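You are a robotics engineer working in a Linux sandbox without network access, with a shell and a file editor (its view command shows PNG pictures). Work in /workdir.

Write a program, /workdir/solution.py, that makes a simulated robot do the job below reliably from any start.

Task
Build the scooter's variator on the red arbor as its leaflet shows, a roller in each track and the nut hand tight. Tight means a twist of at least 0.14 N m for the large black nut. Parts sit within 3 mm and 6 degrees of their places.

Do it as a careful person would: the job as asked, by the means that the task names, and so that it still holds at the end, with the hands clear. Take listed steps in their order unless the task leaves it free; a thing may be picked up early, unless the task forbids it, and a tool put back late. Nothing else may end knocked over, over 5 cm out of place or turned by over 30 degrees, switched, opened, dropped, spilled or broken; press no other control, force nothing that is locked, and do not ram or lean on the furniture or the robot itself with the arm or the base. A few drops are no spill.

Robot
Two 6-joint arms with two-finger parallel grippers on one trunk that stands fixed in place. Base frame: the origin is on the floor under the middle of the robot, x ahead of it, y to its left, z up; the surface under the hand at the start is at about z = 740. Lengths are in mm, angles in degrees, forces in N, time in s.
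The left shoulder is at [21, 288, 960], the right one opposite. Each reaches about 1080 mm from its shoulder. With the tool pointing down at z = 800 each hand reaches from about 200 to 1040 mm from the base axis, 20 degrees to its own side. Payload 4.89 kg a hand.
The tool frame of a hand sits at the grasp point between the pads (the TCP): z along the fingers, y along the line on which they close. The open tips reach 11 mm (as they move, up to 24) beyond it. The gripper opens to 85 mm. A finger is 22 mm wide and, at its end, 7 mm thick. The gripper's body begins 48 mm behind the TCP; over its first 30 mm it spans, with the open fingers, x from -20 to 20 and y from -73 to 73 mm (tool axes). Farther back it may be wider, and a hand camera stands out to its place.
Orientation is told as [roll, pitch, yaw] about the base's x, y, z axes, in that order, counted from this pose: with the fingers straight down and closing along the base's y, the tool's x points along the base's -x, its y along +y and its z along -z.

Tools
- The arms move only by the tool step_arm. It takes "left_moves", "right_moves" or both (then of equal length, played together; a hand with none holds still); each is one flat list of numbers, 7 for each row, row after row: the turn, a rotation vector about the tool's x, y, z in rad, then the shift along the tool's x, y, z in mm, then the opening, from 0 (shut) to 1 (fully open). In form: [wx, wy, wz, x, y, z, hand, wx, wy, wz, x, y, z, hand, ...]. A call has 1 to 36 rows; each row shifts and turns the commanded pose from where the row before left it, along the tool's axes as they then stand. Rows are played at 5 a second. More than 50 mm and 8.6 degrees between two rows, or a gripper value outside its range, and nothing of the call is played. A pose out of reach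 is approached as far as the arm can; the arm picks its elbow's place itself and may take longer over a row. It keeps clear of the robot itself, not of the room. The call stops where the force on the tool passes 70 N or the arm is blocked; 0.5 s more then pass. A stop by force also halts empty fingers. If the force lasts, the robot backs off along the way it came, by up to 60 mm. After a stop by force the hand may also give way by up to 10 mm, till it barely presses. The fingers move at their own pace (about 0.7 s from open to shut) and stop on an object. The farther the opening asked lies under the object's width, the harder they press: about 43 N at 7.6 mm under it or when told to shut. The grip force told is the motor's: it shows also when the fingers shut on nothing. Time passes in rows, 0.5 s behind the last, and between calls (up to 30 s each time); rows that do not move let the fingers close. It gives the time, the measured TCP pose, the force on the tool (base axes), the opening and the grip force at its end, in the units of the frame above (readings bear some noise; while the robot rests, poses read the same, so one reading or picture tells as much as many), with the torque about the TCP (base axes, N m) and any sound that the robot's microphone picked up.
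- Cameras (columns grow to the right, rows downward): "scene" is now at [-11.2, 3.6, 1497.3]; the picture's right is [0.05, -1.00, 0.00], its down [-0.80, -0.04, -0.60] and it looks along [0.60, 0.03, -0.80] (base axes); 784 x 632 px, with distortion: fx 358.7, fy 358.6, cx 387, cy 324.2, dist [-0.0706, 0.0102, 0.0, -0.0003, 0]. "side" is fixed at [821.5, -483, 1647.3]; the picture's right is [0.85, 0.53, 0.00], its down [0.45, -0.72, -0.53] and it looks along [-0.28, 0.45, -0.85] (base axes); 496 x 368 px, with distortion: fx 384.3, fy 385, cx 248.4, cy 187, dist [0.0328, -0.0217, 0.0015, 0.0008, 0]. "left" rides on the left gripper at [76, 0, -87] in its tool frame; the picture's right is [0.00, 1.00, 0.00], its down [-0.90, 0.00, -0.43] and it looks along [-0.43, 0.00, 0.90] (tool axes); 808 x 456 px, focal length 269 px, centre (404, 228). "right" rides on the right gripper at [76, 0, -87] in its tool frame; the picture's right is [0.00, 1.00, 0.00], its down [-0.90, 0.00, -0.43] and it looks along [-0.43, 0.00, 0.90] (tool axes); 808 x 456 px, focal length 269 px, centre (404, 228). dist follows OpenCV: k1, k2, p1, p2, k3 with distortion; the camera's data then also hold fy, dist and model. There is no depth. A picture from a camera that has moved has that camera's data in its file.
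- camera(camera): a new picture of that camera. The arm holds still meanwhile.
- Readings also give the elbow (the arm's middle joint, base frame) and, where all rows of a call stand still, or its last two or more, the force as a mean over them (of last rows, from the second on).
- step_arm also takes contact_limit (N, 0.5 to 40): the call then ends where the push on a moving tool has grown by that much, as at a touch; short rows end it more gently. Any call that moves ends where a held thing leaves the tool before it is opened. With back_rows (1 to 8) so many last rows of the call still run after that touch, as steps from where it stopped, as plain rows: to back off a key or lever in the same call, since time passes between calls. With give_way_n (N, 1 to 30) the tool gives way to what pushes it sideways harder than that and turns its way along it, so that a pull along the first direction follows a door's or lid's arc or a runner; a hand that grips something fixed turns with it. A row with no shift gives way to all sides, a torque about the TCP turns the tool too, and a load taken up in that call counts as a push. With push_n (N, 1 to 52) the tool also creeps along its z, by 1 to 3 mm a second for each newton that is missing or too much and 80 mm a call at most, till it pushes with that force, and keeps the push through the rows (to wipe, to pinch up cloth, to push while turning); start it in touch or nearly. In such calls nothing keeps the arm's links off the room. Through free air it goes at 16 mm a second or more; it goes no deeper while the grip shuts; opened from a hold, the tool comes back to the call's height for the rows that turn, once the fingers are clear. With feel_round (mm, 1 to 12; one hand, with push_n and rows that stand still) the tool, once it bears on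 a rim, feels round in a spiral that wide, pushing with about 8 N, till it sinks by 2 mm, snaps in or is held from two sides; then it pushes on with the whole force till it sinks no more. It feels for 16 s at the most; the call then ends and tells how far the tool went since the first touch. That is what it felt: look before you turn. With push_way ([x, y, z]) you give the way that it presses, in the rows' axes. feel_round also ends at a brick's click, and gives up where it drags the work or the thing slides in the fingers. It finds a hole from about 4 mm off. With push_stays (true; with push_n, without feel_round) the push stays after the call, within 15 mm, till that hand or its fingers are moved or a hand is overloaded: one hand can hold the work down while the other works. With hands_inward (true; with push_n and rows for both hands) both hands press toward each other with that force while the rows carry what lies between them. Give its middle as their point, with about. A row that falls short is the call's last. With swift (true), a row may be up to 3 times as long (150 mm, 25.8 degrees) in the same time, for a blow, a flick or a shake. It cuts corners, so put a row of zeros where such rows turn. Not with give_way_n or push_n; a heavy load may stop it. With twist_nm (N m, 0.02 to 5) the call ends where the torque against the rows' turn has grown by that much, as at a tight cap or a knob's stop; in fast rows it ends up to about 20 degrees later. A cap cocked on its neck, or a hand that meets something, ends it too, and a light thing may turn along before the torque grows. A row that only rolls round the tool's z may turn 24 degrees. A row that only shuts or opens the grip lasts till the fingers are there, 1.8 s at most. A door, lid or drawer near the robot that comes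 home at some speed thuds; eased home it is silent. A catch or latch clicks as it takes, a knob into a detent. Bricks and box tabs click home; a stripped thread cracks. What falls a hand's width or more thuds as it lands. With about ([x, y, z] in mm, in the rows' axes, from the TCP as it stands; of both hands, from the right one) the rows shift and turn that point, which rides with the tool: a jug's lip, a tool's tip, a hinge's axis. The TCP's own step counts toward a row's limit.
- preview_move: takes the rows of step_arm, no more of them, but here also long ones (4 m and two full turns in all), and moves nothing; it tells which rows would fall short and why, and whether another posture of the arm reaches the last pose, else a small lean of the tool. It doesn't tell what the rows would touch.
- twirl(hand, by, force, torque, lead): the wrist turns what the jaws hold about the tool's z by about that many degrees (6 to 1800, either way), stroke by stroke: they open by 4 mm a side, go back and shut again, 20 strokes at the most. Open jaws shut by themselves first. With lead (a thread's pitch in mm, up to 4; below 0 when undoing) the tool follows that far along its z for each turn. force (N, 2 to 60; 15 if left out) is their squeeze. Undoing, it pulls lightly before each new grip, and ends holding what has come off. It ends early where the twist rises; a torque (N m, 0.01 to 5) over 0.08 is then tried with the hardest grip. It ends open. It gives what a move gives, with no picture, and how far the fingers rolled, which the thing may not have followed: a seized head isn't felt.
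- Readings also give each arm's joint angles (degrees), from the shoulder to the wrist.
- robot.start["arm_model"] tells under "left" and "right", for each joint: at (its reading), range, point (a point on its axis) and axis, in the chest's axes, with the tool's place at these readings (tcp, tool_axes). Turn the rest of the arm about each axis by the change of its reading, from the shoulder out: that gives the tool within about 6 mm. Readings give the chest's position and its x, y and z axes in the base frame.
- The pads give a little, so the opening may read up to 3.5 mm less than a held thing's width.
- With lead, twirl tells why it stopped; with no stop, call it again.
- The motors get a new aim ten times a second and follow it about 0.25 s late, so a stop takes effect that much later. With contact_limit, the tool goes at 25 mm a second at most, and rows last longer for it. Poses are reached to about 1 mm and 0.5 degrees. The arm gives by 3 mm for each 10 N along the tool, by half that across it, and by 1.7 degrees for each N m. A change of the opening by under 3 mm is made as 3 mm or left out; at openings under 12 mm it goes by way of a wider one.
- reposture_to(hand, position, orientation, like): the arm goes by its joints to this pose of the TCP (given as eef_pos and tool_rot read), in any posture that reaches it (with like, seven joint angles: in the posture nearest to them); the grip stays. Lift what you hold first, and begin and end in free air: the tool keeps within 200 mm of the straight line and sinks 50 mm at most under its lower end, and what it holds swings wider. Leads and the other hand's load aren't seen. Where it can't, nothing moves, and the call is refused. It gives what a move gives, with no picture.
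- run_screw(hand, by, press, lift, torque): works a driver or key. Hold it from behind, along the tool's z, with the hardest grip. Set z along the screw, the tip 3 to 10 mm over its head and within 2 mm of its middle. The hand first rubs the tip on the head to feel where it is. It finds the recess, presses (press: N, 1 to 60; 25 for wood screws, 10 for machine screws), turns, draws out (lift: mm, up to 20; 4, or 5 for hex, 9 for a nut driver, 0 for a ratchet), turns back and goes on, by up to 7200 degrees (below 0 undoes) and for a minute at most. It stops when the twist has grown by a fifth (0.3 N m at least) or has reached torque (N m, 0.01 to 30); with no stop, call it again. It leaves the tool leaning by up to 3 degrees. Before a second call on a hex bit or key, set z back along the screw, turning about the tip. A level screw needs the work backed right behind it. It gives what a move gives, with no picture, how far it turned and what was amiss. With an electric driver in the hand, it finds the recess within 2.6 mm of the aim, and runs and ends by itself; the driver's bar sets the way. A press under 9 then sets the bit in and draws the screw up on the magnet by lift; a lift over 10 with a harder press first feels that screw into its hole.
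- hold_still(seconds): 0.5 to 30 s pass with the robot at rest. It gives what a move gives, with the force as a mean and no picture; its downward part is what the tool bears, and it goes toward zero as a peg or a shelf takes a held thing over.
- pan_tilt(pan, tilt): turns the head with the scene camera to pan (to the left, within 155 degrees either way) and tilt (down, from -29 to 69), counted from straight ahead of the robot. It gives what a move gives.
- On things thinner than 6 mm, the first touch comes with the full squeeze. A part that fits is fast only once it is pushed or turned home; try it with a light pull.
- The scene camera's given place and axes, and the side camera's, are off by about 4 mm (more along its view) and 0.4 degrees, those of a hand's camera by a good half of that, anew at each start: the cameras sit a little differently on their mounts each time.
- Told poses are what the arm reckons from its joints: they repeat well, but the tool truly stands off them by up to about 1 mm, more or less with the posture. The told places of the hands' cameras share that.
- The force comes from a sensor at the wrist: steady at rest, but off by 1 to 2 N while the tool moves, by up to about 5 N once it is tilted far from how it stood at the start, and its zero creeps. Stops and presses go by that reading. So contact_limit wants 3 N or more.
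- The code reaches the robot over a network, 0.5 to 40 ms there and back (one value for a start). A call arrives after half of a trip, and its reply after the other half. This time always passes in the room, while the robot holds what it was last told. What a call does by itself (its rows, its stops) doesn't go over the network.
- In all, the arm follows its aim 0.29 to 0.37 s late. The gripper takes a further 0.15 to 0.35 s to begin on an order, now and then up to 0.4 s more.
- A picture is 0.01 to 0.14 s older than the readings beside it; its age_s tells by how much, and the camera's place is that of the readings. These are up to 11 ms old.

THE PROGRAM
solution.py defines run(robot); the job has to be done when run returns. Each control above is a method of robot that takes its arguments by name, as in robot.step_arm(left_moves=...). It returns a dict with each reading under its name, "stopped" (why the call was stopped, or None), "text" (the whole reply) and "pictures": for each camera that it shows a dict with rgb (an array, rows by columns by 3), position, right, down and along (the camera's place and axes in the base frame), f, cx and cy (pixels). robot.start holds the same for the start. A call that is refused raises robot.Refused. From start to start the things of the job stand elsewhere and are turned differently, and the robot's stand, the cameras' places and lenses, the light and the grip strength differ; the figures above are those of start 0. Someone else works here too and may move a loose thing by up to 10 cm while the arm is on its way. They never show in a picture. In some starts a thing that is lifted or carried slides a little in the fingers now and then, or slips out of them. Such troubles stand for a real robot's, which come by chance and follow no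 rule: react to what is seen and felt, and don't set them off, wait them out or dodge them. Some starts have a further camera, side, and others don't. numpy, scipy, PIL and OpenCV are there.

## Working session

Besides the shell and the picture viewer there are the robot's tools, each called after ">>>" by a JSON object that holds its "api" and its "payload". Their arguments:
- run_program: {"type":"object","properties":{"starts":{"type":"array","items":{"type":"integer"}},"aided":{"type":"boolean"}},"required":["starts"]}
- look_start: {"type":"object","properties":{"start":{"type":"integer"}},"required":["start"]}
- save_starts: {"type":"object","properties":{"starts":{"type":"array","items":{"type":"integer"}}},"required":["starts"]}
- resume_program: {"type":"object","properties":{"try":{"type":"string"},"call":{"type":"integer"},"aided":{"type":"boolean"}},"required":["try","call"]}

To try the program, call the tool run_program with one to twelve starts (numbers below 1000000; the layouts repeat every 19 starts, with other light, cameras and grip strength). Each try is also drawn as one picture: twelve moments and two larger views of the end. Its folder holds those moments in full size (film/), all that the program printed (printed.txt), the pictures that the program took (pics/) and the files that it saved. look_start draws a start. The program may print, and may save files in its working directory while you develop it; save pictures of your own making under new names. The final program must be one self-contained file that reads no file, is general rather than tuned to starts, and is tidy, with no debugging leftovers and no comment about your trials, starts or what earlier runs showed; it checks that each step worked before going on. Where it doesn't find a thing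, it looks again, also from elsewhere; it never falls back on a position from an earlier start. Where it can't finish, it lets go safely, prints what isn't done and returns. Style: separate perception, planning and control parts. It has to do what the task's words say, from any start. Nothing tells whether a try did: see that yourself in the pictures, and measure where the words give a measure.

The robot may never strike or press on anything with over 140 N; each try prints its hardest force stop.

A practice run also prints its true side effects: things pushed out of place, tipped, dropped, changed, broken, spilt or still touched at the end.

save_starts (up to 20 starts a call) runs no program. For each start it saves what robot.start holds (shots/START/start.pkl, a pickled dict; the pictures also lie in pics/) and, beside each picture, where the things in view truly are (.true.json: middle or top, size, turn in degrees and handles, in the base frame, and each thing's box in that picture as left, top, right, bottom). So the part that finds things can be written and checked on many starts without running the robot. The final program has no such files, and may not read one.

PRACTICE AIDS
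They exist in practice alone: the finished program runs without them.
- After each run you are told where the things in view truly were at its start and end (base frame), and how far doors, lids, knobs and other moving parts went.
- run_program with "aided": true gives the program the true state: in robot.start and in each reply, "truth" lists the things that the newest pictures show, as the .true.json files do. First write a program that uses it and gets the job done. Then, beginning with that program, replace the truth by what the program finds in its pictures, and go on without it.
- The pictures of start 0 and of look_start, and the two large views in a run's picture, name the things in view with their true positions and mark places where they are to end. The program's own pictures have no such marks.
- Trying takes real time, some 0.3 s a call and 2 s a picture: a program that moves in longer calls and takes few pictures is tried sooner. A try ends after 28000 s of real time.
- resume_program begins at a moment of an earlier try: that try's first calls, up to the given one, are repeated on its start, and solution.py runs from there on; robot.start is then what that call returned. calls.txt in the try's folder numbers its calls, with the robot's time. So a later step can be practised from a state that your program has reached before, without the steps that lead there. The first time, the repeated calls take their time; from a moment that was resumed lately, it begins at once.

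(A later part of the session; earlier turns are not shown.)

View /workdir/tmp/a.png

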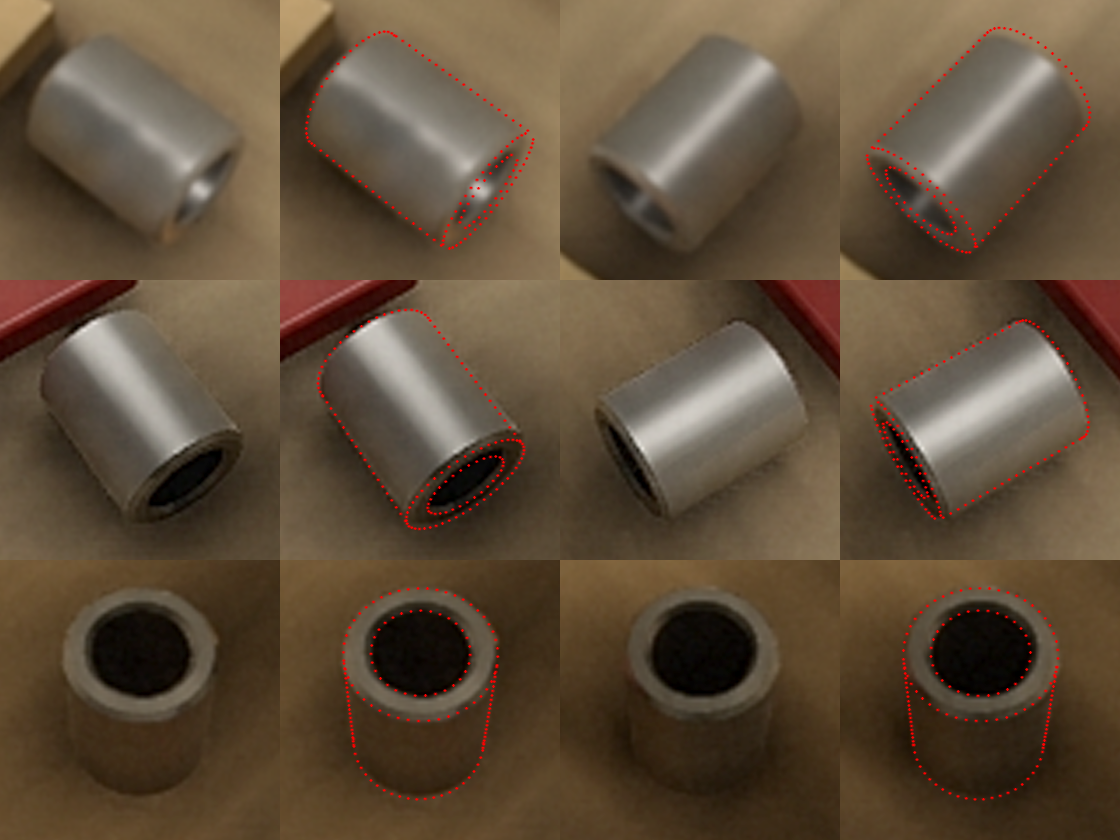

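```bash
cd /workdir && ls && wc -l src/* && cat mk.sh
```

```text
ba.py
dev.py
dev_tail.py
devlib.py
e1.py
ed.py
exp2.py
exp_arm.py
explore_head.py
lg.py
mk.sh
mont.py
pics
rl.py
runs
shots
show.py
solution.py
src
start0
t1.py
t10.py
t11.py
t12.py
t13.py
t14.py
t15.py
t16.py
t2.py
t3.py
t4.py
t5.py
t6.py
t7.py
t8.py
t9.py
tmp
x_ring.py
   98 src/a_head.py
  211 src/b_views.py
  436 src/c_shapes.py
  245 src/d_survey.py
  353 src/e_plan.py
  129 src/f_hand.py
  406 src/g_job.py
 1878 total
#!/bin/bash
# usage: mk.sh "abc" file...  -> solution.py
m=$1; shift
cat $(ls src/[$m]_*.py) "$@" > solution.py
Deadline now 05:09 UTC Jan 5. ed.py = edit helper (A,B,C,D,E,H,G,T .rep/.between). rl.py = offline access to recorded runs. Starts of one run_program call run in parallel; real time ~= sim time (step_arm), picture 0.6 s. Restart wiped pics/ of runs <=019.
019 (aided): start13 complete; start0 washer slipped onto board, couldn't regrip; start1 rollers 'do not go in'.
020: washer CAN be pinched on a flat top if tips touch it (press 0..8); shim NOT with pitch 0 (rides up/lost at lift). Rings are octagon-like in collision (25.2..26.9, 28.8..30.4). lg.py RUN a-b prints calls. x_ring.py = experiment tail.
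```

```bash
cd /workdir && cat src/a_head.py src/b_views.py
```

```text
"""Builds the scooter's variator on the red arbor, in the order of its leaflet.

The file has four parts: geometry, perception, planning and control.
Lengths are in mm, angles in degrees and forces in N.  A pose of a hand is the
vector [x, y, z, yaw, pitch, roll]; its yaw is not wrapped, since the wrist
cannot turn all the way round.
"""
from dataclasses import dataclass, field, replace
from functools import cached_property, lru_cache
from itertools import product

import cv2
import numpy as np
from scipy import ndimage
from scipy.spatial.transform import Rotation

# =============================================================================
# Geometry
# =============================================================================

UP = np.array([0.0, 0.0, 1.0])
TOOL_DOWN = np.diag([-1.0, 1.0, -1.0])
SIDES = ("left", "right")
TABLE = 740.0

CELL, MAP_CORNER, MAP_SIZE = 2.0, np.array([200.0, -760.0]), (480, 760)
MAP = MAP_CORNER + CELL * np.stack(np.indices(MAP_SIZE), axis=-1)


def turn(axes, *angles):
    """Rotation matrix for turns about the named axes (capitals: moving axes)."""
    return Rotation.from_euler(axes, angles if len(angles) > 1 else angles[0], degrees=True).as_matrix()


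def unit(v):
    return v / np.maximum(np.linalg.norm(v, axis=-1, keepdims=True), 1e-9)


def heading(angle):
    a = np.radians(angle)
    return np.stack([np.cos(a), np.sin(a), np.zeros_like(a)], axis=-1)


def bearing(v):
    return np.degrees(np.arctan2(v[..., 1], v[..., 0]))


def slant(v):
    """The angle of a unit vector against the upright."""
    return float(np.degrees(np.arccos(np.clip(v[2], -1, 1))))


def wrap(angle, period=360.0):
    return (angle + period / 2) % period - period / 2


def apart(a, b):
    """Distance of two places, seen from above."""
    return float(np.hypot(a[0] - b[0], a[1] - b[1]))


def cells(points):
    """The map's rows and columns under these points."""
    index = np.clip(np.round((points[..., :2] - MAP_CORNER) / CELL).astype(int), 0, np.array(MAP_SIZE) - 1)
    return index[..., 0], index[..., 1]


def depth_within(region):
    """For each cell of a region of the map, how far it lies from the region's border."""
    return CELL * cv2.distanceTransform(region.astype(np.uint8), cv2.DIST_L2, 5)


def widened(heights, by):
    size = 2 * int(round(by / CELL)) + 1
    return cv2.dilate(heights, cv2.getStructuringElement(cv2.MORPH_ELLIPSE if by < 12 else cv2.MORPH_RECT, (size, size)))


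def make_pose(place, yaw=0.0, pitch=0.0, roll=0.0):
    return np.array([*place, yaw, pitch, roll], float)


def tool_axes(pose):
    return Rotation.from_euler("ZYX", pose[..., 3:], degrees=True).as_matrix() @ TOOL_DOWN


def shifted(pose, by):
    return make_pose(pose[:3] + by, *pose[3:])


def at_height(pose, z):
    return make_pose([pose[0], pose[1], z], *pose[3:])


def tip_reach(width):
    """How far the finger tips reach beyond the TCP at an opening."""
    return float(np.interp(width, [0, 13, 21, 30, 38.5, 48, 59, 72, 85],
                           [23.6, 24.1, 24.1, 23.5, 22.5, 21.1, 18.9, 15.4, 10.8]))


def box_corners(xs, ys, zs):
    return np.array(list(product(xs, ys, zs)), float)


def gripper_boxes(width):
    """The gripper as boxes in the tool frame: pads, their holders, knuckles, body."""
    inner, tip = width / 2, tip_reach(width)
    outer = 48 + 0.3 * width
    boxes = []
    for s in (-1, 1):
        boxes.append(((-11, 11), (s * inner, s * (inner + 7.5)), (tip - 38, tip)))
        boxes.append(((-14, 14), (s * (inner + 1), s * (inner + 24)), (tip - 62, tip - 30)))
        boxes.append(((-20, 20), (s * min(inner + 1, 22), s * outer), (-80, tip - 50)))
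    boxes.append(((-22, 22), (-38, 38), (-80, -58)))
    return boxes


# =============================================================================
# Perception: pictures
# =============================================================================

class View:
    """A picture of a hand camera, with the pose and opening of that hand."""

    def __init__(self, picture, pose, width, mount=np.zeros(6), wood_hue=0.0):
        self.picture = picture["rgb"]
        self.focal = picture["f"]
        self.centre = np.array([picture["cx"], picture["cy"]]) - 0.5
        self.size = np.array(self.picture.shape[1::-1])
        self.pose, self.width, self.wood_hue = pose, width, wood_hue
        self.told_place = np.array(picture["position"], float)
        self.told_axes = Rotation.from_matrix(
            np.column_stack([picture[k] for k in ("right", "down", "along")])).as_matrix()
        self.remount(mount)
        self.hidden = self.shadow(pose[:3] + box_corners(*box) @ tool_axes(pose).T for box in gripper_boxes(width))

    @property
    def rgb(self):
        return self.picture.astype(np.float32)

    def remount(self, mount):
        """Corrects the told camera by a shift and a turn in its own axes."""
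        self.place = self.told_place + self.told_axes @ mount[:3]
        self.axes = self.told_axes @ Rotation.from_rotvec(mount[3:], degrees=True).as_matrix()

    def pixels(self, points):
        q = (points - self.place) @ self.axes
        return q[..., :2] / np.maximum(q[..., 2:], 5.0) * self.focal + self.centre

    def from_above(self, image, z):
        """An image of this view laid on the map, as if all it shows were at the height z."""
        lens = np.array([[self.focal, 0, self.centre[0]], [0, self.focal, self.centre[1]], [0, 0, 1]])
        level = np.column_stack([[0, CELL, 0], [CELL, 0, 0], np.array([*MAP_CORNER, z]) - self.place])
        return cv2.warpPerspective(image.astype(np.float32), lens @ self.axes.T @ level, MAP_SIZE[::-1],
                                   flags=cv2.INTER_LINEAR | cv2.WARP_INVERSE_MAP)

    def scale(self, point):
        """Pixels per mm at a point."""
        return self.focal / max((point - self.place) @ self.axes[:, 2], 5.0)

    def shadow(self, bodies):
        """The pixels that convex bodies cover, each given by some of its points."""
        mask = np.zeros(self.picture.shape[:2], np.uint8)
        for points in bodies:
            cv2.fillConvexPoly(mask, cv2.convexHull(self.pixels(points).round().astype(np.int32)), 1)
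        return cv2.dilate(mask, np.ones((3, 3), np.uint8)).astype(bool)

    def shows(self, pixels, points=None):
        """Which pixels lie in the picture and beside the gripper, or their points in front of it."""
        inside = np.all((pixels > 3) & (pixels < self.size - 4), axis=-1)
        spot = np.clip(pixels, 0, self.size - 1).round().astype(int)
        clear = ~self.hidden[spot[..., 1], spot[..., 0]]
        if points is not None:
            x, y, z = np.moveaxis((points - self.pose[:3]) @ tool_axes(self.pose), -1, 0)
            clear |= (np.abs(y) < self.width / 2 - 1) & (np.abs(x) < 15) & (np.abs(z) < tip_reach(self.width))
        return inside & clear

    def colours(self, pixels, image=None):
        image = self.rgb if image is None else image
        grid = pixels.astype(np.float32).reshape(len(pixels), -1, 2)
        values = cv2.remap(image, grid, None, cv2.INTER_LINEAR, borderMode=cv2.BORDER_REPLICATE)
        return values.reshape(*pixels.shape[:-1], *image.shape[2:])

    @cached_property
    def hues(self):
        """How much bluer than the table each pixel is."""
        return np.log((self.rgb[..., 2] + 8) / (self.rgb[..., 0] + 8)) - np.float32(self.wood_hue)

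    @property
    @lru_cache(maxsize=6)
    def slopes(self):
        """How clearly each pixel lies on an edge, for twelve directions of its normal."""
        tone = np.log(cv2.GaussianBlur(self.rgb, (0, 0), 0.7) + 25)
        gx, gy = (cv2.Sobel(tone, cv2.CV_32F, *d) / 8 for d in ((1, 0), (0, 1)))
        xx, xy, yy = ((a * b).mean(axis=2) for a, b in ((gx, gx), (gx, gy), (gy, gy)))
        power = xx + yy + 1e-9
        noise = max(6 * float(np.median(power[~self.hidden])), 0.02 ** 2)
        clear = power / (power + noise) * power / cv2.dilate(power, np.ones((3, 3), np.uint8))
        return np.stack([(255 * clear * ((c * c * xx + 2 * c * s * xy + s * s * yy) / power) ** 3).astype(np.uint8)
                         for c, s, _ in heading(np.arange(12) * 15.0).astype(np.float32)])

    @property
    @lru_cache(maxsize=6)
    def broad_slopes(self):
        """The slopes, widened for a coarse search."""
        cross = cv2.getStructuringElement(cv2.MORPH_CROSS, (3, 3))
        return np.stack([cv2.GaussianBlur(cv2.dilate(s, cross), (3, 3), 0.6) for s in self.slopes])

    def edges_met(self, outline, shifts):
        """For each shift of an outline, the sum of the broad slopes under its points."""
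        points = ((outline[:, :3] - self.place) @ self.axes).astype(np.float32).T
        x, y, z = points[:, None] + (shifts @ self.axes).astype(np.float32).T[..., None]
        zoom = np.float32(self.focal) / np.maximum(z, 5)
        columns, rows = (np.clip(v * zoom + np.float32(centre + 0.5), 0, int(size) - 1).astype(np.int32)
                         for v, centre, size in zip((x, y), self.centre, self.size))
        channels = slope_channels(in_picture(self, outline)[1]).astype(np.int32)
        return self.broad_slopes.take((channels * int(self.size[1]) + rows) * int(self.size[0]) + columns).sum(axis=1)


# =============================================================================
# Perception: fitting outlines to the edges in pictures
# =============================================================================

def line(a, b, step=1.5):
    """Points along a straight edge, each with its tangent."""
    a, b = np.array(a, float), np.array(b, float)
    count = max(1, int(np.linalg.norm(b - a) / step))
    points = a + (np.arange(count)[:, None] + 0.5) / count * (b - a)
    return np.hstack([points, np.tile(unit(b - a), (count, 1))])


def loop(corners, z, step=1.5):
    return np.vstack([line([*a, z], [*b, z], step) for a, b in zip(corners, np.roll(corners, -1, axis=0))])


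def circle(radius, z, step=1.5):
    angles = np.linspace(0, 360, max(16, int(6.3 * radius / step)), endpoint=False)
    return np.hstack([radius * heading(angles) + z * UP, heading(angles + 90)])


def carried(outline, axes, place=0.0):
    return np.hstack([outline[:, :3] @ axes.T + place, outline[:, 3:] @ axes.T])


def in_picture(view, outline):
    """The pixels of an outline, and its normals there."""
    pixels = view.pixels(outline[:, :3])
    along = unit(view.pixels(outline[:, :3] + 0.2 * outline[:, 3:]) - pixels)
    return pixels, along[:, ::-1] * [1, -1]


def slope_channels(normals):
    return np.round(np.degrees(np.arctan2(normals[:, 1], normals[:, 0])) / 15).astype(int) % 12


def edge_support(view, outline):
    """For each point of an outline, how clearly the picture has an edge there (0 to 1)."""
    pixels, normals = in_picture(view, outline)
    near = pixels[:, None] + np.array([-0.6, 0, 0.6])[:, None] * normals[:, None]
    spot = np.clip(near, 0, view.size - 1).round().astype(int)
    return view.slopes[slope_channels(normals)[:, None], spot[..., 1], spot[..., 0]].max(axis=1) / 255


def nearest_edges(view, outline, reach):
    """Looks across an outline for the picture's edges: their pixels, normals and weights."""
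    pixels, normals = in_picture(view, outline)
    steps = np.arange(-reach - 1.5, reach + 1.6, 0.5)
    across = pixels[:, None] + steps[:, None] * normals[:, None]
    along = (normals[:, ::-1] * [1, -1])[:, None]
    profile = view.colours(np.stack([across + k * along for k in (-1, 0, 1)], axis=1)).mean(axis=1)
    rise = ndimage.gaussian_filter1d(profile, 1.3, axis=1, order=1, mode="nearest")
    strength = np.linalg.norm(rise, axis=2) / (profile.mean(axis=(1, 2))[:, None] + 25)
    middle = strength[:, 1:-1]
    peaks = (middle >= strength[:, :-2]) & (middle > strength[:, 2:])
    merit = peaks * middle / (middle + 0.03) * np.exp(-0.5 * (steps[1:-1] / (0.7 * reach)) ** 2)
    best = merit.argmax(axis=1) + 1
    rows = np.arange(len(best))
    before, peak, after = (strength[rows, best + k] for k in (-1, 0, 1))
    fine = np.clip(0.5 * (before - after) / np.minimum(before - 2 * peak + after, -1e-9), -1, 1)
    weights = (merit.max(axis=1) > 0) * peak ** 2 / (peak ** 2 + 0.025 ** 2)
    return pixels + (steps[best] + 0.5 * fine)[:, None] * normals, normals, weights


def fit_outlines(tracks, start, spread, reaches=(4, 2.5, 1.5, 1.5)):
    """Finds the parameters at which outlines lie on the edges of their pictures.

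    tracks(p) lists (view, placed) for what is visible at the parameters p, where placed(q)
    gives that outline at parameters q.  spread tells how far each may stray from its start.
    """
    start, spread = np.array(start, float), np.array(spread, float)
    p = start.copy()
    for reach in reaches:
        found = [(view, placed, nearest_edges(view, placed(p), reach))
                 for view, placed in tracks(p) if len(placed(p))]
        if not found:
            break
        weights = np.concatenate([edges[2] for _, _, edges in found])

        def gaps(q):
            return np.concatenate([((view.pixels(placed(q)[:, :3]) - spots) * normals).sum(axis=1)
                                   for view, placed, (spots, normals, _) in found])

        for _ in range(4):
            gap = gaps(p)
            slope = np.column_stack([(gaps(p + 0.01 * e) - gap) / 0.01 for e in np.eye(len(p))])
            trust = weights / (1 + (gap / (0.25 * reach)) ** 2)
            p = p - np.linalg.solve(slope.T @ (trust[:, None] * slope) + np.diag(spread ** -2),
                                    slope.T @ (trust * gap) + (p - start) / spread ** 2)
    return p
```

```bash
cd /workdir && cat src/c_shapes.py
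```

```text
# =============================================================================
# Perception: the shapes of the parts
# =============================================================================

@dataclass
class Piece:
    """A body: its sharp edges, its round walls (radius, foot, top) and a test for being inside."""
    edges: np.ndarray
    walls: list
    holds: object


def section(*polygons):
    """A test for lying within a plane figure; further polygons are holes in the first."""
    cell, low = 0.2, np.min(polygons[0], axis=0) - 1.0
    cells = [np.round((np.array(p) - low) / cell).astype(np.int32) for p in polygons]
    grid = np.zeros(cells[0].max(axis=0)[::-1] + 6, np.uint8)
    cv2.fillPoly(grid, cells, 1)
    grid = cv2.erode(grid, np.ones((3, 3), np.uint8)).astype(bool)

    def holds(a, b):
        return grid[np.clip((b - low[1]) / cell + 0.5, 0, grid.shape[0] - 1).astype(int),
                    np.clip((a - low[0]) / cell + 0.5, 0, grid.shape[1] - 1).astype(int)]
    return holds


def lathe(profile, rims=None, step=1.5):
    """A turned body from its profile of (radius, height); rims are the corners that show."""
    inside = section(profile)
    walls = [(a[0], a[1], b[1]) for a, b in zip(profile, profile[1:]) if a[0] == b[0] and b[1] > a[1] + 4]
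    edges = np.vstack([circle(r, z, step) for r, z in rims or profile])
    return Piece(edges, walls, lambda x, y, z: inside(np.hypot(x, y), z))


def prism(corners, foot, top, bore=None, upright_edges=True, step=1.5):
    corners = np.array(corners, float)
    edges = [loop(corners, z, step) for z in (foot, top)]
    if upright_edges:
        edges += [line([*c, foot], [*c, top], step) for c in corners]
    holes = []
    if bore:
        edges += [circle(bore, z, step) for z in (foot, top)]
        holes = [circle(bore, 0)[:, :2]]
    inside = section(corners, *holes)
    return Piece(np.vstack(edges), [], lambda x, y, z: inside(x, y) & (z > foot + 0.2) & (z < top - 0.2))


def unmarked(piece):
    """A body whose edges are too faint to go by."""
    return replace(piece, edges=piece.edges[:0])


def markings(edges, angles=(0,)):
    """Edges without a body, repeated round the axis."""
    return Piece(np.vstack([carried(np.vstack(edges), turn("z", a)) for a in angles]), [], None)


@dataclass(frozen=True)
class Rest:
    """A way to lie on a level surface: the axes, the middle's height and the period of the yaw."""
    axes: np.ndarray
    height: float
    period: float


class Shape:
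    """A kind of part.  Its pieces stand on z = 0; its own frame lies at half its height.

    The first of its rests is the one in which it is mounted.
    """

    def __init__(self, name, radius, height, period, *pieces, rests=None):
        self.name, self.radius, self.height, self.round = name, radius, height, period == 0
        self.pieces = pieces
        self.edges = carried(np.vstack([p.edges for p in pieces]), np.eye(3), -UP * height / 2)
        self.rests = rests or [Rest(np.eye(3), height / 2, period)]

    def holds(self, points):
        x, y, z = np.moveaxis(points + UP * self.height / 2, -1, 0)
        return np.any([p.holds(x, y, z) for p in self.pieces if p.holds], axis=0)

    def hides(self, points, eye):
        """Which points this shape hides from an eye, all in its own frame."""
        rays = unit(eye - points)
        nearest = -(points * rays).sum(axis=1)
        span = np.hypot(self.radius, self.height / 2)
        begin = np.maximum(nearest - span, 0.6)
        steps = begin[:, None] + np.linspace(0, 1, 40) ** 1.5 * np.maximum(nearest + span - begin, 0)[:, None]
        return self.holds(points[:, None] + steps[..., None] * rays[:, None]).any(axis=1)

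    def outline_from(self, eye):
        """The edges and contours that an eye in the shape's frame sees."""
        lines = [self.edges]
        for radius, foot, top in (w for p in self.pieces for w in p.walls):
            if np.hypot(*eye[:2]) > 1.5 * radius:
                spread = np.degrees(np.arccos(radius / np.hypot(*eye[:2])))
                for side in (-1, 1):
                    at = radius * heading(bearing(eye) + side * spread) - UP * self.height / 2
                    lines.append(line(at + foot * UP, at + top * UP))
        outline = np.vstack(lines)
        end_on = np.abs((unit(eye - outline[:, :3]) * outline[:, 3:]).sum(axis=1)) > 0.95
        return outline[~end_on & ~self.hides(outline[:, :3], eye)]


def ring(name, radius, bore, height, **more):
    return Shape(name, radius, height, 0,
                 lathe([(bore, 0), (radius, 0), (radius, height), (bore, height)]), **more)


def round_about(radii_and_angles, angles):
    return np.array([r * heading(a + b)[:2] for a in angles for r, b in radii_and_angles])


def oblong(x, y):
    return np.array([(x, y), (-x, y), (-x, -y), (x, -y)], float)


def u_form(back, half_width):
    return [(-back, -half_width), (7, -half_width), (7, -2.2), (-0.4, -2.2),
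            (-0.4, 2.2), (7, 2.2), (7, half_width), (-back, half_width)]


RIBS = (0, 120, 240)
TRACKS = (30, 90, 150, 210, 270, 330)
PEGS = [(82.3, 75, 18.5), (82.3, -28.5, 18.5)]
NOTCH = [(50.7, -7.7), (38.4, -10.2), (38.4, 10.2), (50.7, 7.7)]

ARBOR = Shape(
    "arbor", 95, 142.3, 90,
    prism(oblong(66.7, 66.7), 0, 10, upright_edges=False, step=6),
    lathe([(0, 10), (18.5, 10), (18.5, 35.4), (7, 35.4), (7, 122), (6, 122), (6, 141.3), (5, 142.3), (0, 142.3)],
          rims=[(18.5, 35.4)], step=3),
    markings([circle(5, 142.3, 0.7)]),
    *[unmarked(prism(circle(6, 0)[:, :2] + bolt, 10, 14)) for bolt in oblong(57, 57)])
BOARD = Shape(
    "roller board", 166, 25, 360,
    prism(oblong(123.5, 109.5), 0, 10, upright_edges=False, step=6),
    *[unmarked(prism(oblong(1.5, 100) + [rail, 0], 9, 11.5)) for rail in (-104, -87, -54, -37)],
    *[unmarked(prism(circle(r, 0)[:, :2] + peg[:2], 9, top)) for peg in PEGS for r, top in ((9, peg[2]), (5.5, 25))])
FACE = Shape(
    "pulley face", 56, 33.6, 0,
    lathe([(7.4, 0), (50, 0), (50, 10), (56, 10), (56, 13), (15, 27), (15, 33.6), (7.4, 33.6)],
          rims=[(56, 13), (15, 33.6), (7.4, 33.6)], step=2.5))
CUP = Shape(
    "roller cup", 56, 40, 120,
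    lathe([(12.1, 0), (18, 0), (56, 11), (56, 29), (52.5, 29), (52.5, 15), (18, 7), (18, 26), (12.1, 26)],
          rims=[(56, 29), (52.5, 29), (18, 26), (12.1, 26)], step=4),
    markings([line([24, y, 18], [48, y, 23.2], 4) for y in (-9.9, -8.1, 8.1, 9.9)], TRACKS),
    markings([line([r, y, 26], [r, y, 39], 1.5) for r, y in ((43.6, 1.4), (43.6, -1.4), (50, 1.4), (50, -1.4))]
             + [line([43.8, y, 39.5], [49.8, y, 39.5], 1) for y in (-1.3, 1.3)], RIBS))
PLATE = Shape(
    "ramp plate", 51, 11.6, 120,
    prism(round_about(NOTCH + [(50.7, a) for a in np.linspace(7.7, 112.3, 24)[1:-1]], RIBS), 0, 2.5,
          upright_edges=False),
    lathe([(7.65, 2.5), (13, 2.5), (13, 11.6), (7.65, 11.6)], rims=[(13, 11.6), (7.65, 11.6)]))
GEAR = Shape(
    "starter gear", 28, 10, 360 / 22,
    prism(round_about([(24.6, -5.3), (27.9, -3.1), (27.9, 3.1), (24.6, 5.3)], np.arange(22) * 360 / 22),
          0, 10, bore=7.5, upright_edges=False))
SHIM = ring("copper shim", 15.3, 8.2, 2)
WASHER = ring("gold washer", 13.3, 6.8, 3)
SLEEVE = ring("drive sleeve", 11.8, 7.6, 30, rests=[Rest(np.eye(3), 15, 0), Rest(turn("x", 90), 11.8, 180)])
ROLLER = Shape(
    "roller", 9, 14, 0,
    lathe([(3, 0), (7.7, 0), (8.7, 1), (8.7, 13), (7.7, 14), (3, 14)],
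          rims=[(6.1, 0), (8.35, 0.3), (8.35, 13.7), (6.1, 14)]),
    rests=[Rest(turn("x", 90), 9, 180), Rest(np.eye(3), 7, 0)])
NUT = Shape(
    "nut", 11, 12, 60, prism(round_about([(11, 0)], range(0, 360, 60)), 0, 12, bore=5.8),
    rests=[Rest(np.eye(3), 6, 60), Rest(turn("x", 90), 9.5, 180)])
SLIDE = Shape(
    "slide piece", 12, 17.5, 360, prism(u_form(7, 9.5), 7.8, 17.5), prism(u_form(4.3, 6.1), 1, 7.8),
    rests=[Rest(turn(axis, angle), height, 360) for axis, angle, height in (
        ("x", 0, 8.75), ("x", 180, 8.75), ("x", 90, 9.5), ("x", -90, 9.5), ("y", 90, 7), ("y", -90, 7))])
ONE_WAY_UP = (FACE, CUP, PLATE, SLIDE)


@dataclass(eq=False)
class Thing:
    """A shape at a place (its middle).

    support is the share of its outline that the pictures bear out; evidence weighs
    that by the outline's length, so that different shapes can be compared.
    """
    shape: Shape
    place: np.ndarray
    axes: np.ndarray = field(default_factory=lambda: np.eye(3))
    support: float = 0.0
    evidence: float = 0.0

    @property
    def yaw(self):
        return bearing(self.axes[:, 0]) if abs(self.axes[2, 0]) < 0.7 else bearing(self.axes[:, 1]) - 90

    @property
    def lean(self):
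        """How far its axis stands off the attitude in which it is mounted."""
        return abs(slant(self.plain().axes[:, 2]) - slant(self.shape.rests[0].axes[:, 2]))

    @cached_property
    def edges(self):
        return self.shape.edges[:, :3] @ self.axes.T + self.place

    @property
    def foot(self):
        """The height of its lowest point."""
        return min(self.edges[:, 2].min(), self.point(0, 0, 0)[2])

    @cached_property
    def relief(self):
        """A map of the height of its top, zero beside it."""
        relief = np.zeros(MAP_SIZE, np.float32)
        near = np.linalg.norm(MAP - self.place[:2], axis=-1) < self.shape.radius + 10
        places, tops = MAP[near], relief[near]
        for z in np.arange(self.place[2] + self.shape.height / 2 + 10, self.foot, -0.5):
            inside = self.shape.holds(self.local(np.column_stack([places, np.full(len(places), z)])))
            tops[inside] = np.maximum(tops[inside], z + 0.4)
        relief[near] = tops
        np.maximum.at(relief, cells(self.edges), self.edges[:, 2])
        return relief

    def local(self, points):
        return (points - self.place) @ self.axes

    def point(self, x, y, z):
        """A point of the thing, its height counted from the thing's foot."""
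        return self.place + self.axes @ [x, y, z - self.shape.height / 2]

    def seen_from(self, pose):
        """The thing in the frame of a tool at this pose."""
        axes = tool_axes(pose)
        return replace(self, place=(self.place - pose[:3]) @ axes, axes=axes.T @ self.axes)

    def carried_to(self, pose):
        """A thing given in the tool frame, with the tool at this pose."""
        axes = tool_axes(pose)
        return replace(self, place=pose[:3] + axes @ self.place, axes=axes @ self.axes)

    def plain(self):
        """The same thing, with its axes rid of turns that leave its shape as it is."""
        axes = self.axes @ turn("x", 180) if self.axes[2, 2] < 0 and self.shape not in ONE_WAY_UP else self.axes
        if self.shape.round:
            axes = turn("ZX", bearing(axes[:, 2]) + 90, slant(axes[:, 2]))
        return replace(self, axes=axes)

    def settled(self):
        """The thing turned into the nearest attitude in which it rests on a level surface."""
        ups = [sign * self.plain().axes @ rest.axes[2] for rest in self.shape.rests for sign in (1, -1)]
        up = min(ups, key=slant)
        return self.moved(np.array([0, 0, 0, *unit(np.cross(up, UP)) * slant(up)]))

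    def outline(self, view, covers=()):
        """What a view sees of the thing, in the thing's frame."""
        own = self.shape.outline_from(self.local(view.place))
        points = own[:, :3] @ self.axes.T + self.place
        seen = view.shows(view.pixels(points), points)
        for other in covers:
            seen &= ~other.shape.hides(other.local(points), other.local(view.place))
        return own[seen]

    def moved(self, by, frame=np.eye(3)):
        """The thing shifted and turned about its middle by a vector of six, in a frame's axes."""
        spin = Rotation.from_rotvec(frame @ by[3:], degrees=True).as_matrix()
        return replace(self, place=self.place + frame @ by[:3], axes=spin @ self.axes)


def rated(thing, views, covers=()):
    """The thing with the share of its outline that the views bear out."""
    values = np.concatenate([edge_support(v, carried(thing.outline(v, covers), thing.axes, thing.place))
                             for v in views])
    fair_sight = len(views) * len(thing.shape.edges) / 4 if covers else 20
    return replace(thing, support=float(values.sum() / max(len(values), fair_sight)),
                   evidence=float((values - 0.33).sum()))


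def explained(thing, views, covers):
    """The share of the pictures' edges on and close round a thing that lie on its outline or on a known one."""
    on_outline, total = 0.0, 1.0
    for view in views:
        points = [t.outline(view)[:, :3] @ t.axes.T + t.place for t in (thing, *covers)]
        gaps = []
        for pixels in (view.pixels(points[0]), view.pixels(np.vstack(points))):
            marks = np.ones(view.hidden.shape, np.uint8)
            marks[tuple(np.clip(pixels, 0, view.size - 1).round().astype(int).T[::-1])] = 0
            gaps.append(cv2.distanceTransform(marks, cv2.DIST_L2, 5))
        region = (view.shadow([thing.edges]) | (gaps[0] < 6)) & ~view.hidden
        edges = np.maximum(view.slopes[:, region].max(axis=0) - 100.0, 0)
        on_outline += edges[gaps[0][region] < 2.1].sum()
        total += edges[(gaps[0][region] < 2.1) | (gaps[1][region] > 2.1)].sum()
    return on_outline / total


def refined(thing, views, spread, frame=np.eye(3), covers=(), reaches=(3, 2, 1.5, 1.5)):
    """Fits a thing to the views; spread is how far it may shift and turn, in a frame's axes."""
    def placed(outline):
        def at(q):
            now = thing.moved(q, frame)
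            return carried(outline, now.axes, now.place)
        return at

    def tracks(p):
        return [(v, placed(thing.moved(p, frame).outline(v, covers))) for v in views]

    best = fit_outlines(tracks, np.zeros(6), np.maximum(spread, 1e-3), reaches)
    return rated(thing.moved(best, frame), views, covers)


def best_shift(thing, views, shifts, covers=()):
    """The thing at that one of the shifts where its outline meets the most edges."""
    total, count = np.zeros(len(shifts)), 0
    for view in views:
        outline = carried(thing.outline(view, covers), thing.axes, thing.place)
        outline = outline[::max(1, len(outline) // 70)]
        if len(outline):
            total += view.edges_met(outline, shifts)
            count += len(outline)
    return replace(thing, place=thing.place + shifts[total.argmax()], support=total.max() / max(count, 25))


def shift_grid(radius, step, heights=(0,)):
    ticks = np.arange(-np.ceil(radius / step), np.ceil(radius / step) + 1) * step
    return np.array([(x, y, z) for x, y, z in product(ticks, ticks, heights) if np.hypot(x, y) <= radius + step / 2])


def sought(thing, views, shifts, turns, spread, frame=np.eye(3), covers=(), keep=1):
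    """The best fit among shifts and turns (rotation vectors) of a thing, in a frame's axes."""
    tries = [best_shift(thing.moved(np.array([0, 0, 0, *t]), frame), views, shifts @ frame.T, covers) for t in turns]
    tries.sort(key=lambda t: -t.support)
    return max((refined(t, views, spread, frame, covers, reaches=(2, 1.5, 1.5)) for t in tries[:keep]),
               key=lambda t: t.evidence)


def tumbled(thing, views, radius, lean, spin, covers):
    """The best fit of a thing that may be shifted any way, lean and be spun round its axis, within limits."""
    turns = []
    for tilt in np.arange(0, lean + 1, 15):
        for way in np.linspace(0, 360, max(1, round(22 * np.sin(np.radians(tilt)))), endpoint=False):
            turns += [(way, tilt, twist - way) for twist in spins(spin, step=18)[:, 2]]
    turns = Rotation.from_euler("ZXZ", turns, degrees=True).as_rotvec(degrees=True)
    shifts = shift_grid(radius, 1.2, np.arange(-radius, radius + 1, 1.8))
    shifts = shifts[np.linalg.norm(shifts, axis=1) < radius + 1]
    return sought(thing, views, shifts, turns, [2, 2, 2, 8, 8, 0 if thing.shape.round else 8], thing.axes, covers, keep=8)


def spins(span, axis=UP, step=1.5):
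    return np.arange(-int(span / step), int(span / step) + 1)[:, None] * step * np.array(axis)


def hue_of(thing, views):
    """How much bluer than the table the top of a thing is; of a roller, the part round its brass core."""
    points = np.column_stack([MAP[thing.relief > 0], thing.relief[thing.relief > 0]])
    hues = []
    for view in views:
        pixels = view.pixels(points)
        hues += list(view.colours(pixels[:, None], view.hues)[view.shows(pixels, points), 0])
    return float(np.percentile(hues, 75 if thing.shape is ROLLER else 50)) if hues else 0.0


def best_of(fits, least_support):
    return max((t for t in fits if t.support > least_support), key=lambda t: t.evidence, default=None)


def located(shape, views, near, level, radius, rests=None, covers=(), keep=4):
    """The best fit of a shape that rests on a level, within a radius of a place."""
    step = 1.6 / max(v.scale(np.array([near[0], near[1], level])) for v in views)
    shifts = shift_grid(radius, step)
    guesses = []
    for rest in rests or shape.rests:
        count = max(1, round(rest.period / min(12, np.degrees(2 * step / shape.radius))))
        tries = [best_shift(Thing(shape, np.array([near[0], near[1], level + rest.height]),
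                                  turn("z", k * rest.period / count) @ rest.axes), views, shifts, covers)
                 for k in range(count)]
        guesses += [t for k, t in enumerate(tries)
                    if t.support >= max(tries[k - 1].support, tries[(k + 1) % count].support)]
    guesses.sort(key=lambda t: -t.support)
    fits = [refined(t, views, [2, 2, 0.7, 0.3, 0.3, 6], covers=covers) for t in guesses[:keep]]
    return max(fits, key=lambda t: t.evidence)


# =============================================================================
# Perception: how a hand camera sits on its mount
# =============================================================================

def pad_outline(view):
    """The contours of the finger pads, in the base frame."""
    inner, outer, tip = view.width / 2 + 0.17, view.width / 2 + 6.5, tip_reach(view.width)
    lines = []
    for s in (-1, 1):
        lines += [line([11, s * (inner + 1), tip - 3], [11, s * (outer - 1), tip - 3], 0.5),
                  line([11, s * outer, tip - 5], [11, s * outer, tip - 13]),
                  line([6, s * inner, tip + 0.7], [-6, s * inner, tip + 0.7]),
                  line([-11, s * inner, tip - 6], [-11, s * inner, tip - 34], 2)]
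    return carried(np.vstack(lines), tool_axes(view.pose), view.pose[:3])


def mount_tracks(views, arbor=None):
    """Tracks for fit_outlines: six parameters of the mount, then six of the arbor."""
    def placed(view, outline, on_arbor):
        def at(q):
            view.remount(q[:6])
            return carried(outline, arbor.moved(q[6:]).axes, arbor.place + q[6:9]) if on_arbor else outline
        return at

    def tracks(p):
        for view in views:
            view.remount(p[:6])
        return ([(v, placed(v, pad_outline(v), False)) for v in views]
                + [(v, placed(v, arbor.moved(p[6:]).outline(v), True)) for v in views if arbor])
    return tracks


def mount_from_pads(views):
    """A first correction of a hand camera, from where its own open fingers show."""
    ticks = np.arange(-9, 9.1, 0.75)
    shifts = np.array(list(product(ticks, ticks, np.arange(-10, 10.1, 1.0))))
    total = np.zeros(len(shifts))
    for view in views:
        view.remount(np.zeros(6))
        total += view.edges_met(pad_outline(view), -shifts @ view.axes.T)
    start = [*shifts[total.argmax()], 0, 0, 0]
    mount = fit_outlines(mount_tracks(views), start, [3, 3, 3, 0.03, 0.03, 0.03], (3, 2, 1.5))
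    for view in views:
        view.remount(mount)
    return mount


def mount_and_arbor(views, mount, arbor):
    """Fits the camera's mount and the arbor together, to views from several sides."""
    best = fit_outlines(mount_tracks(views, arbor), [*mount, 0, 0, 0, 0, 0, 0],
                        [1, 1, 1, 0.3, 0.3, 0.3, 3, 3, 2, 0.3, 0.3, 3], (3, 2, 1.5, 1.5))
    for view in views:
        view.remount(best[:6])
    arbor = rated(arbor.moved(best[6:]), views)
    tip = arbor.point(0, 0, ARBOR.height)
    return best[:6], replace(arbor, place=tip - UP * ARBOR.height / 2, axes=turn("z", wrap(arbor.yaw, 90)))
```

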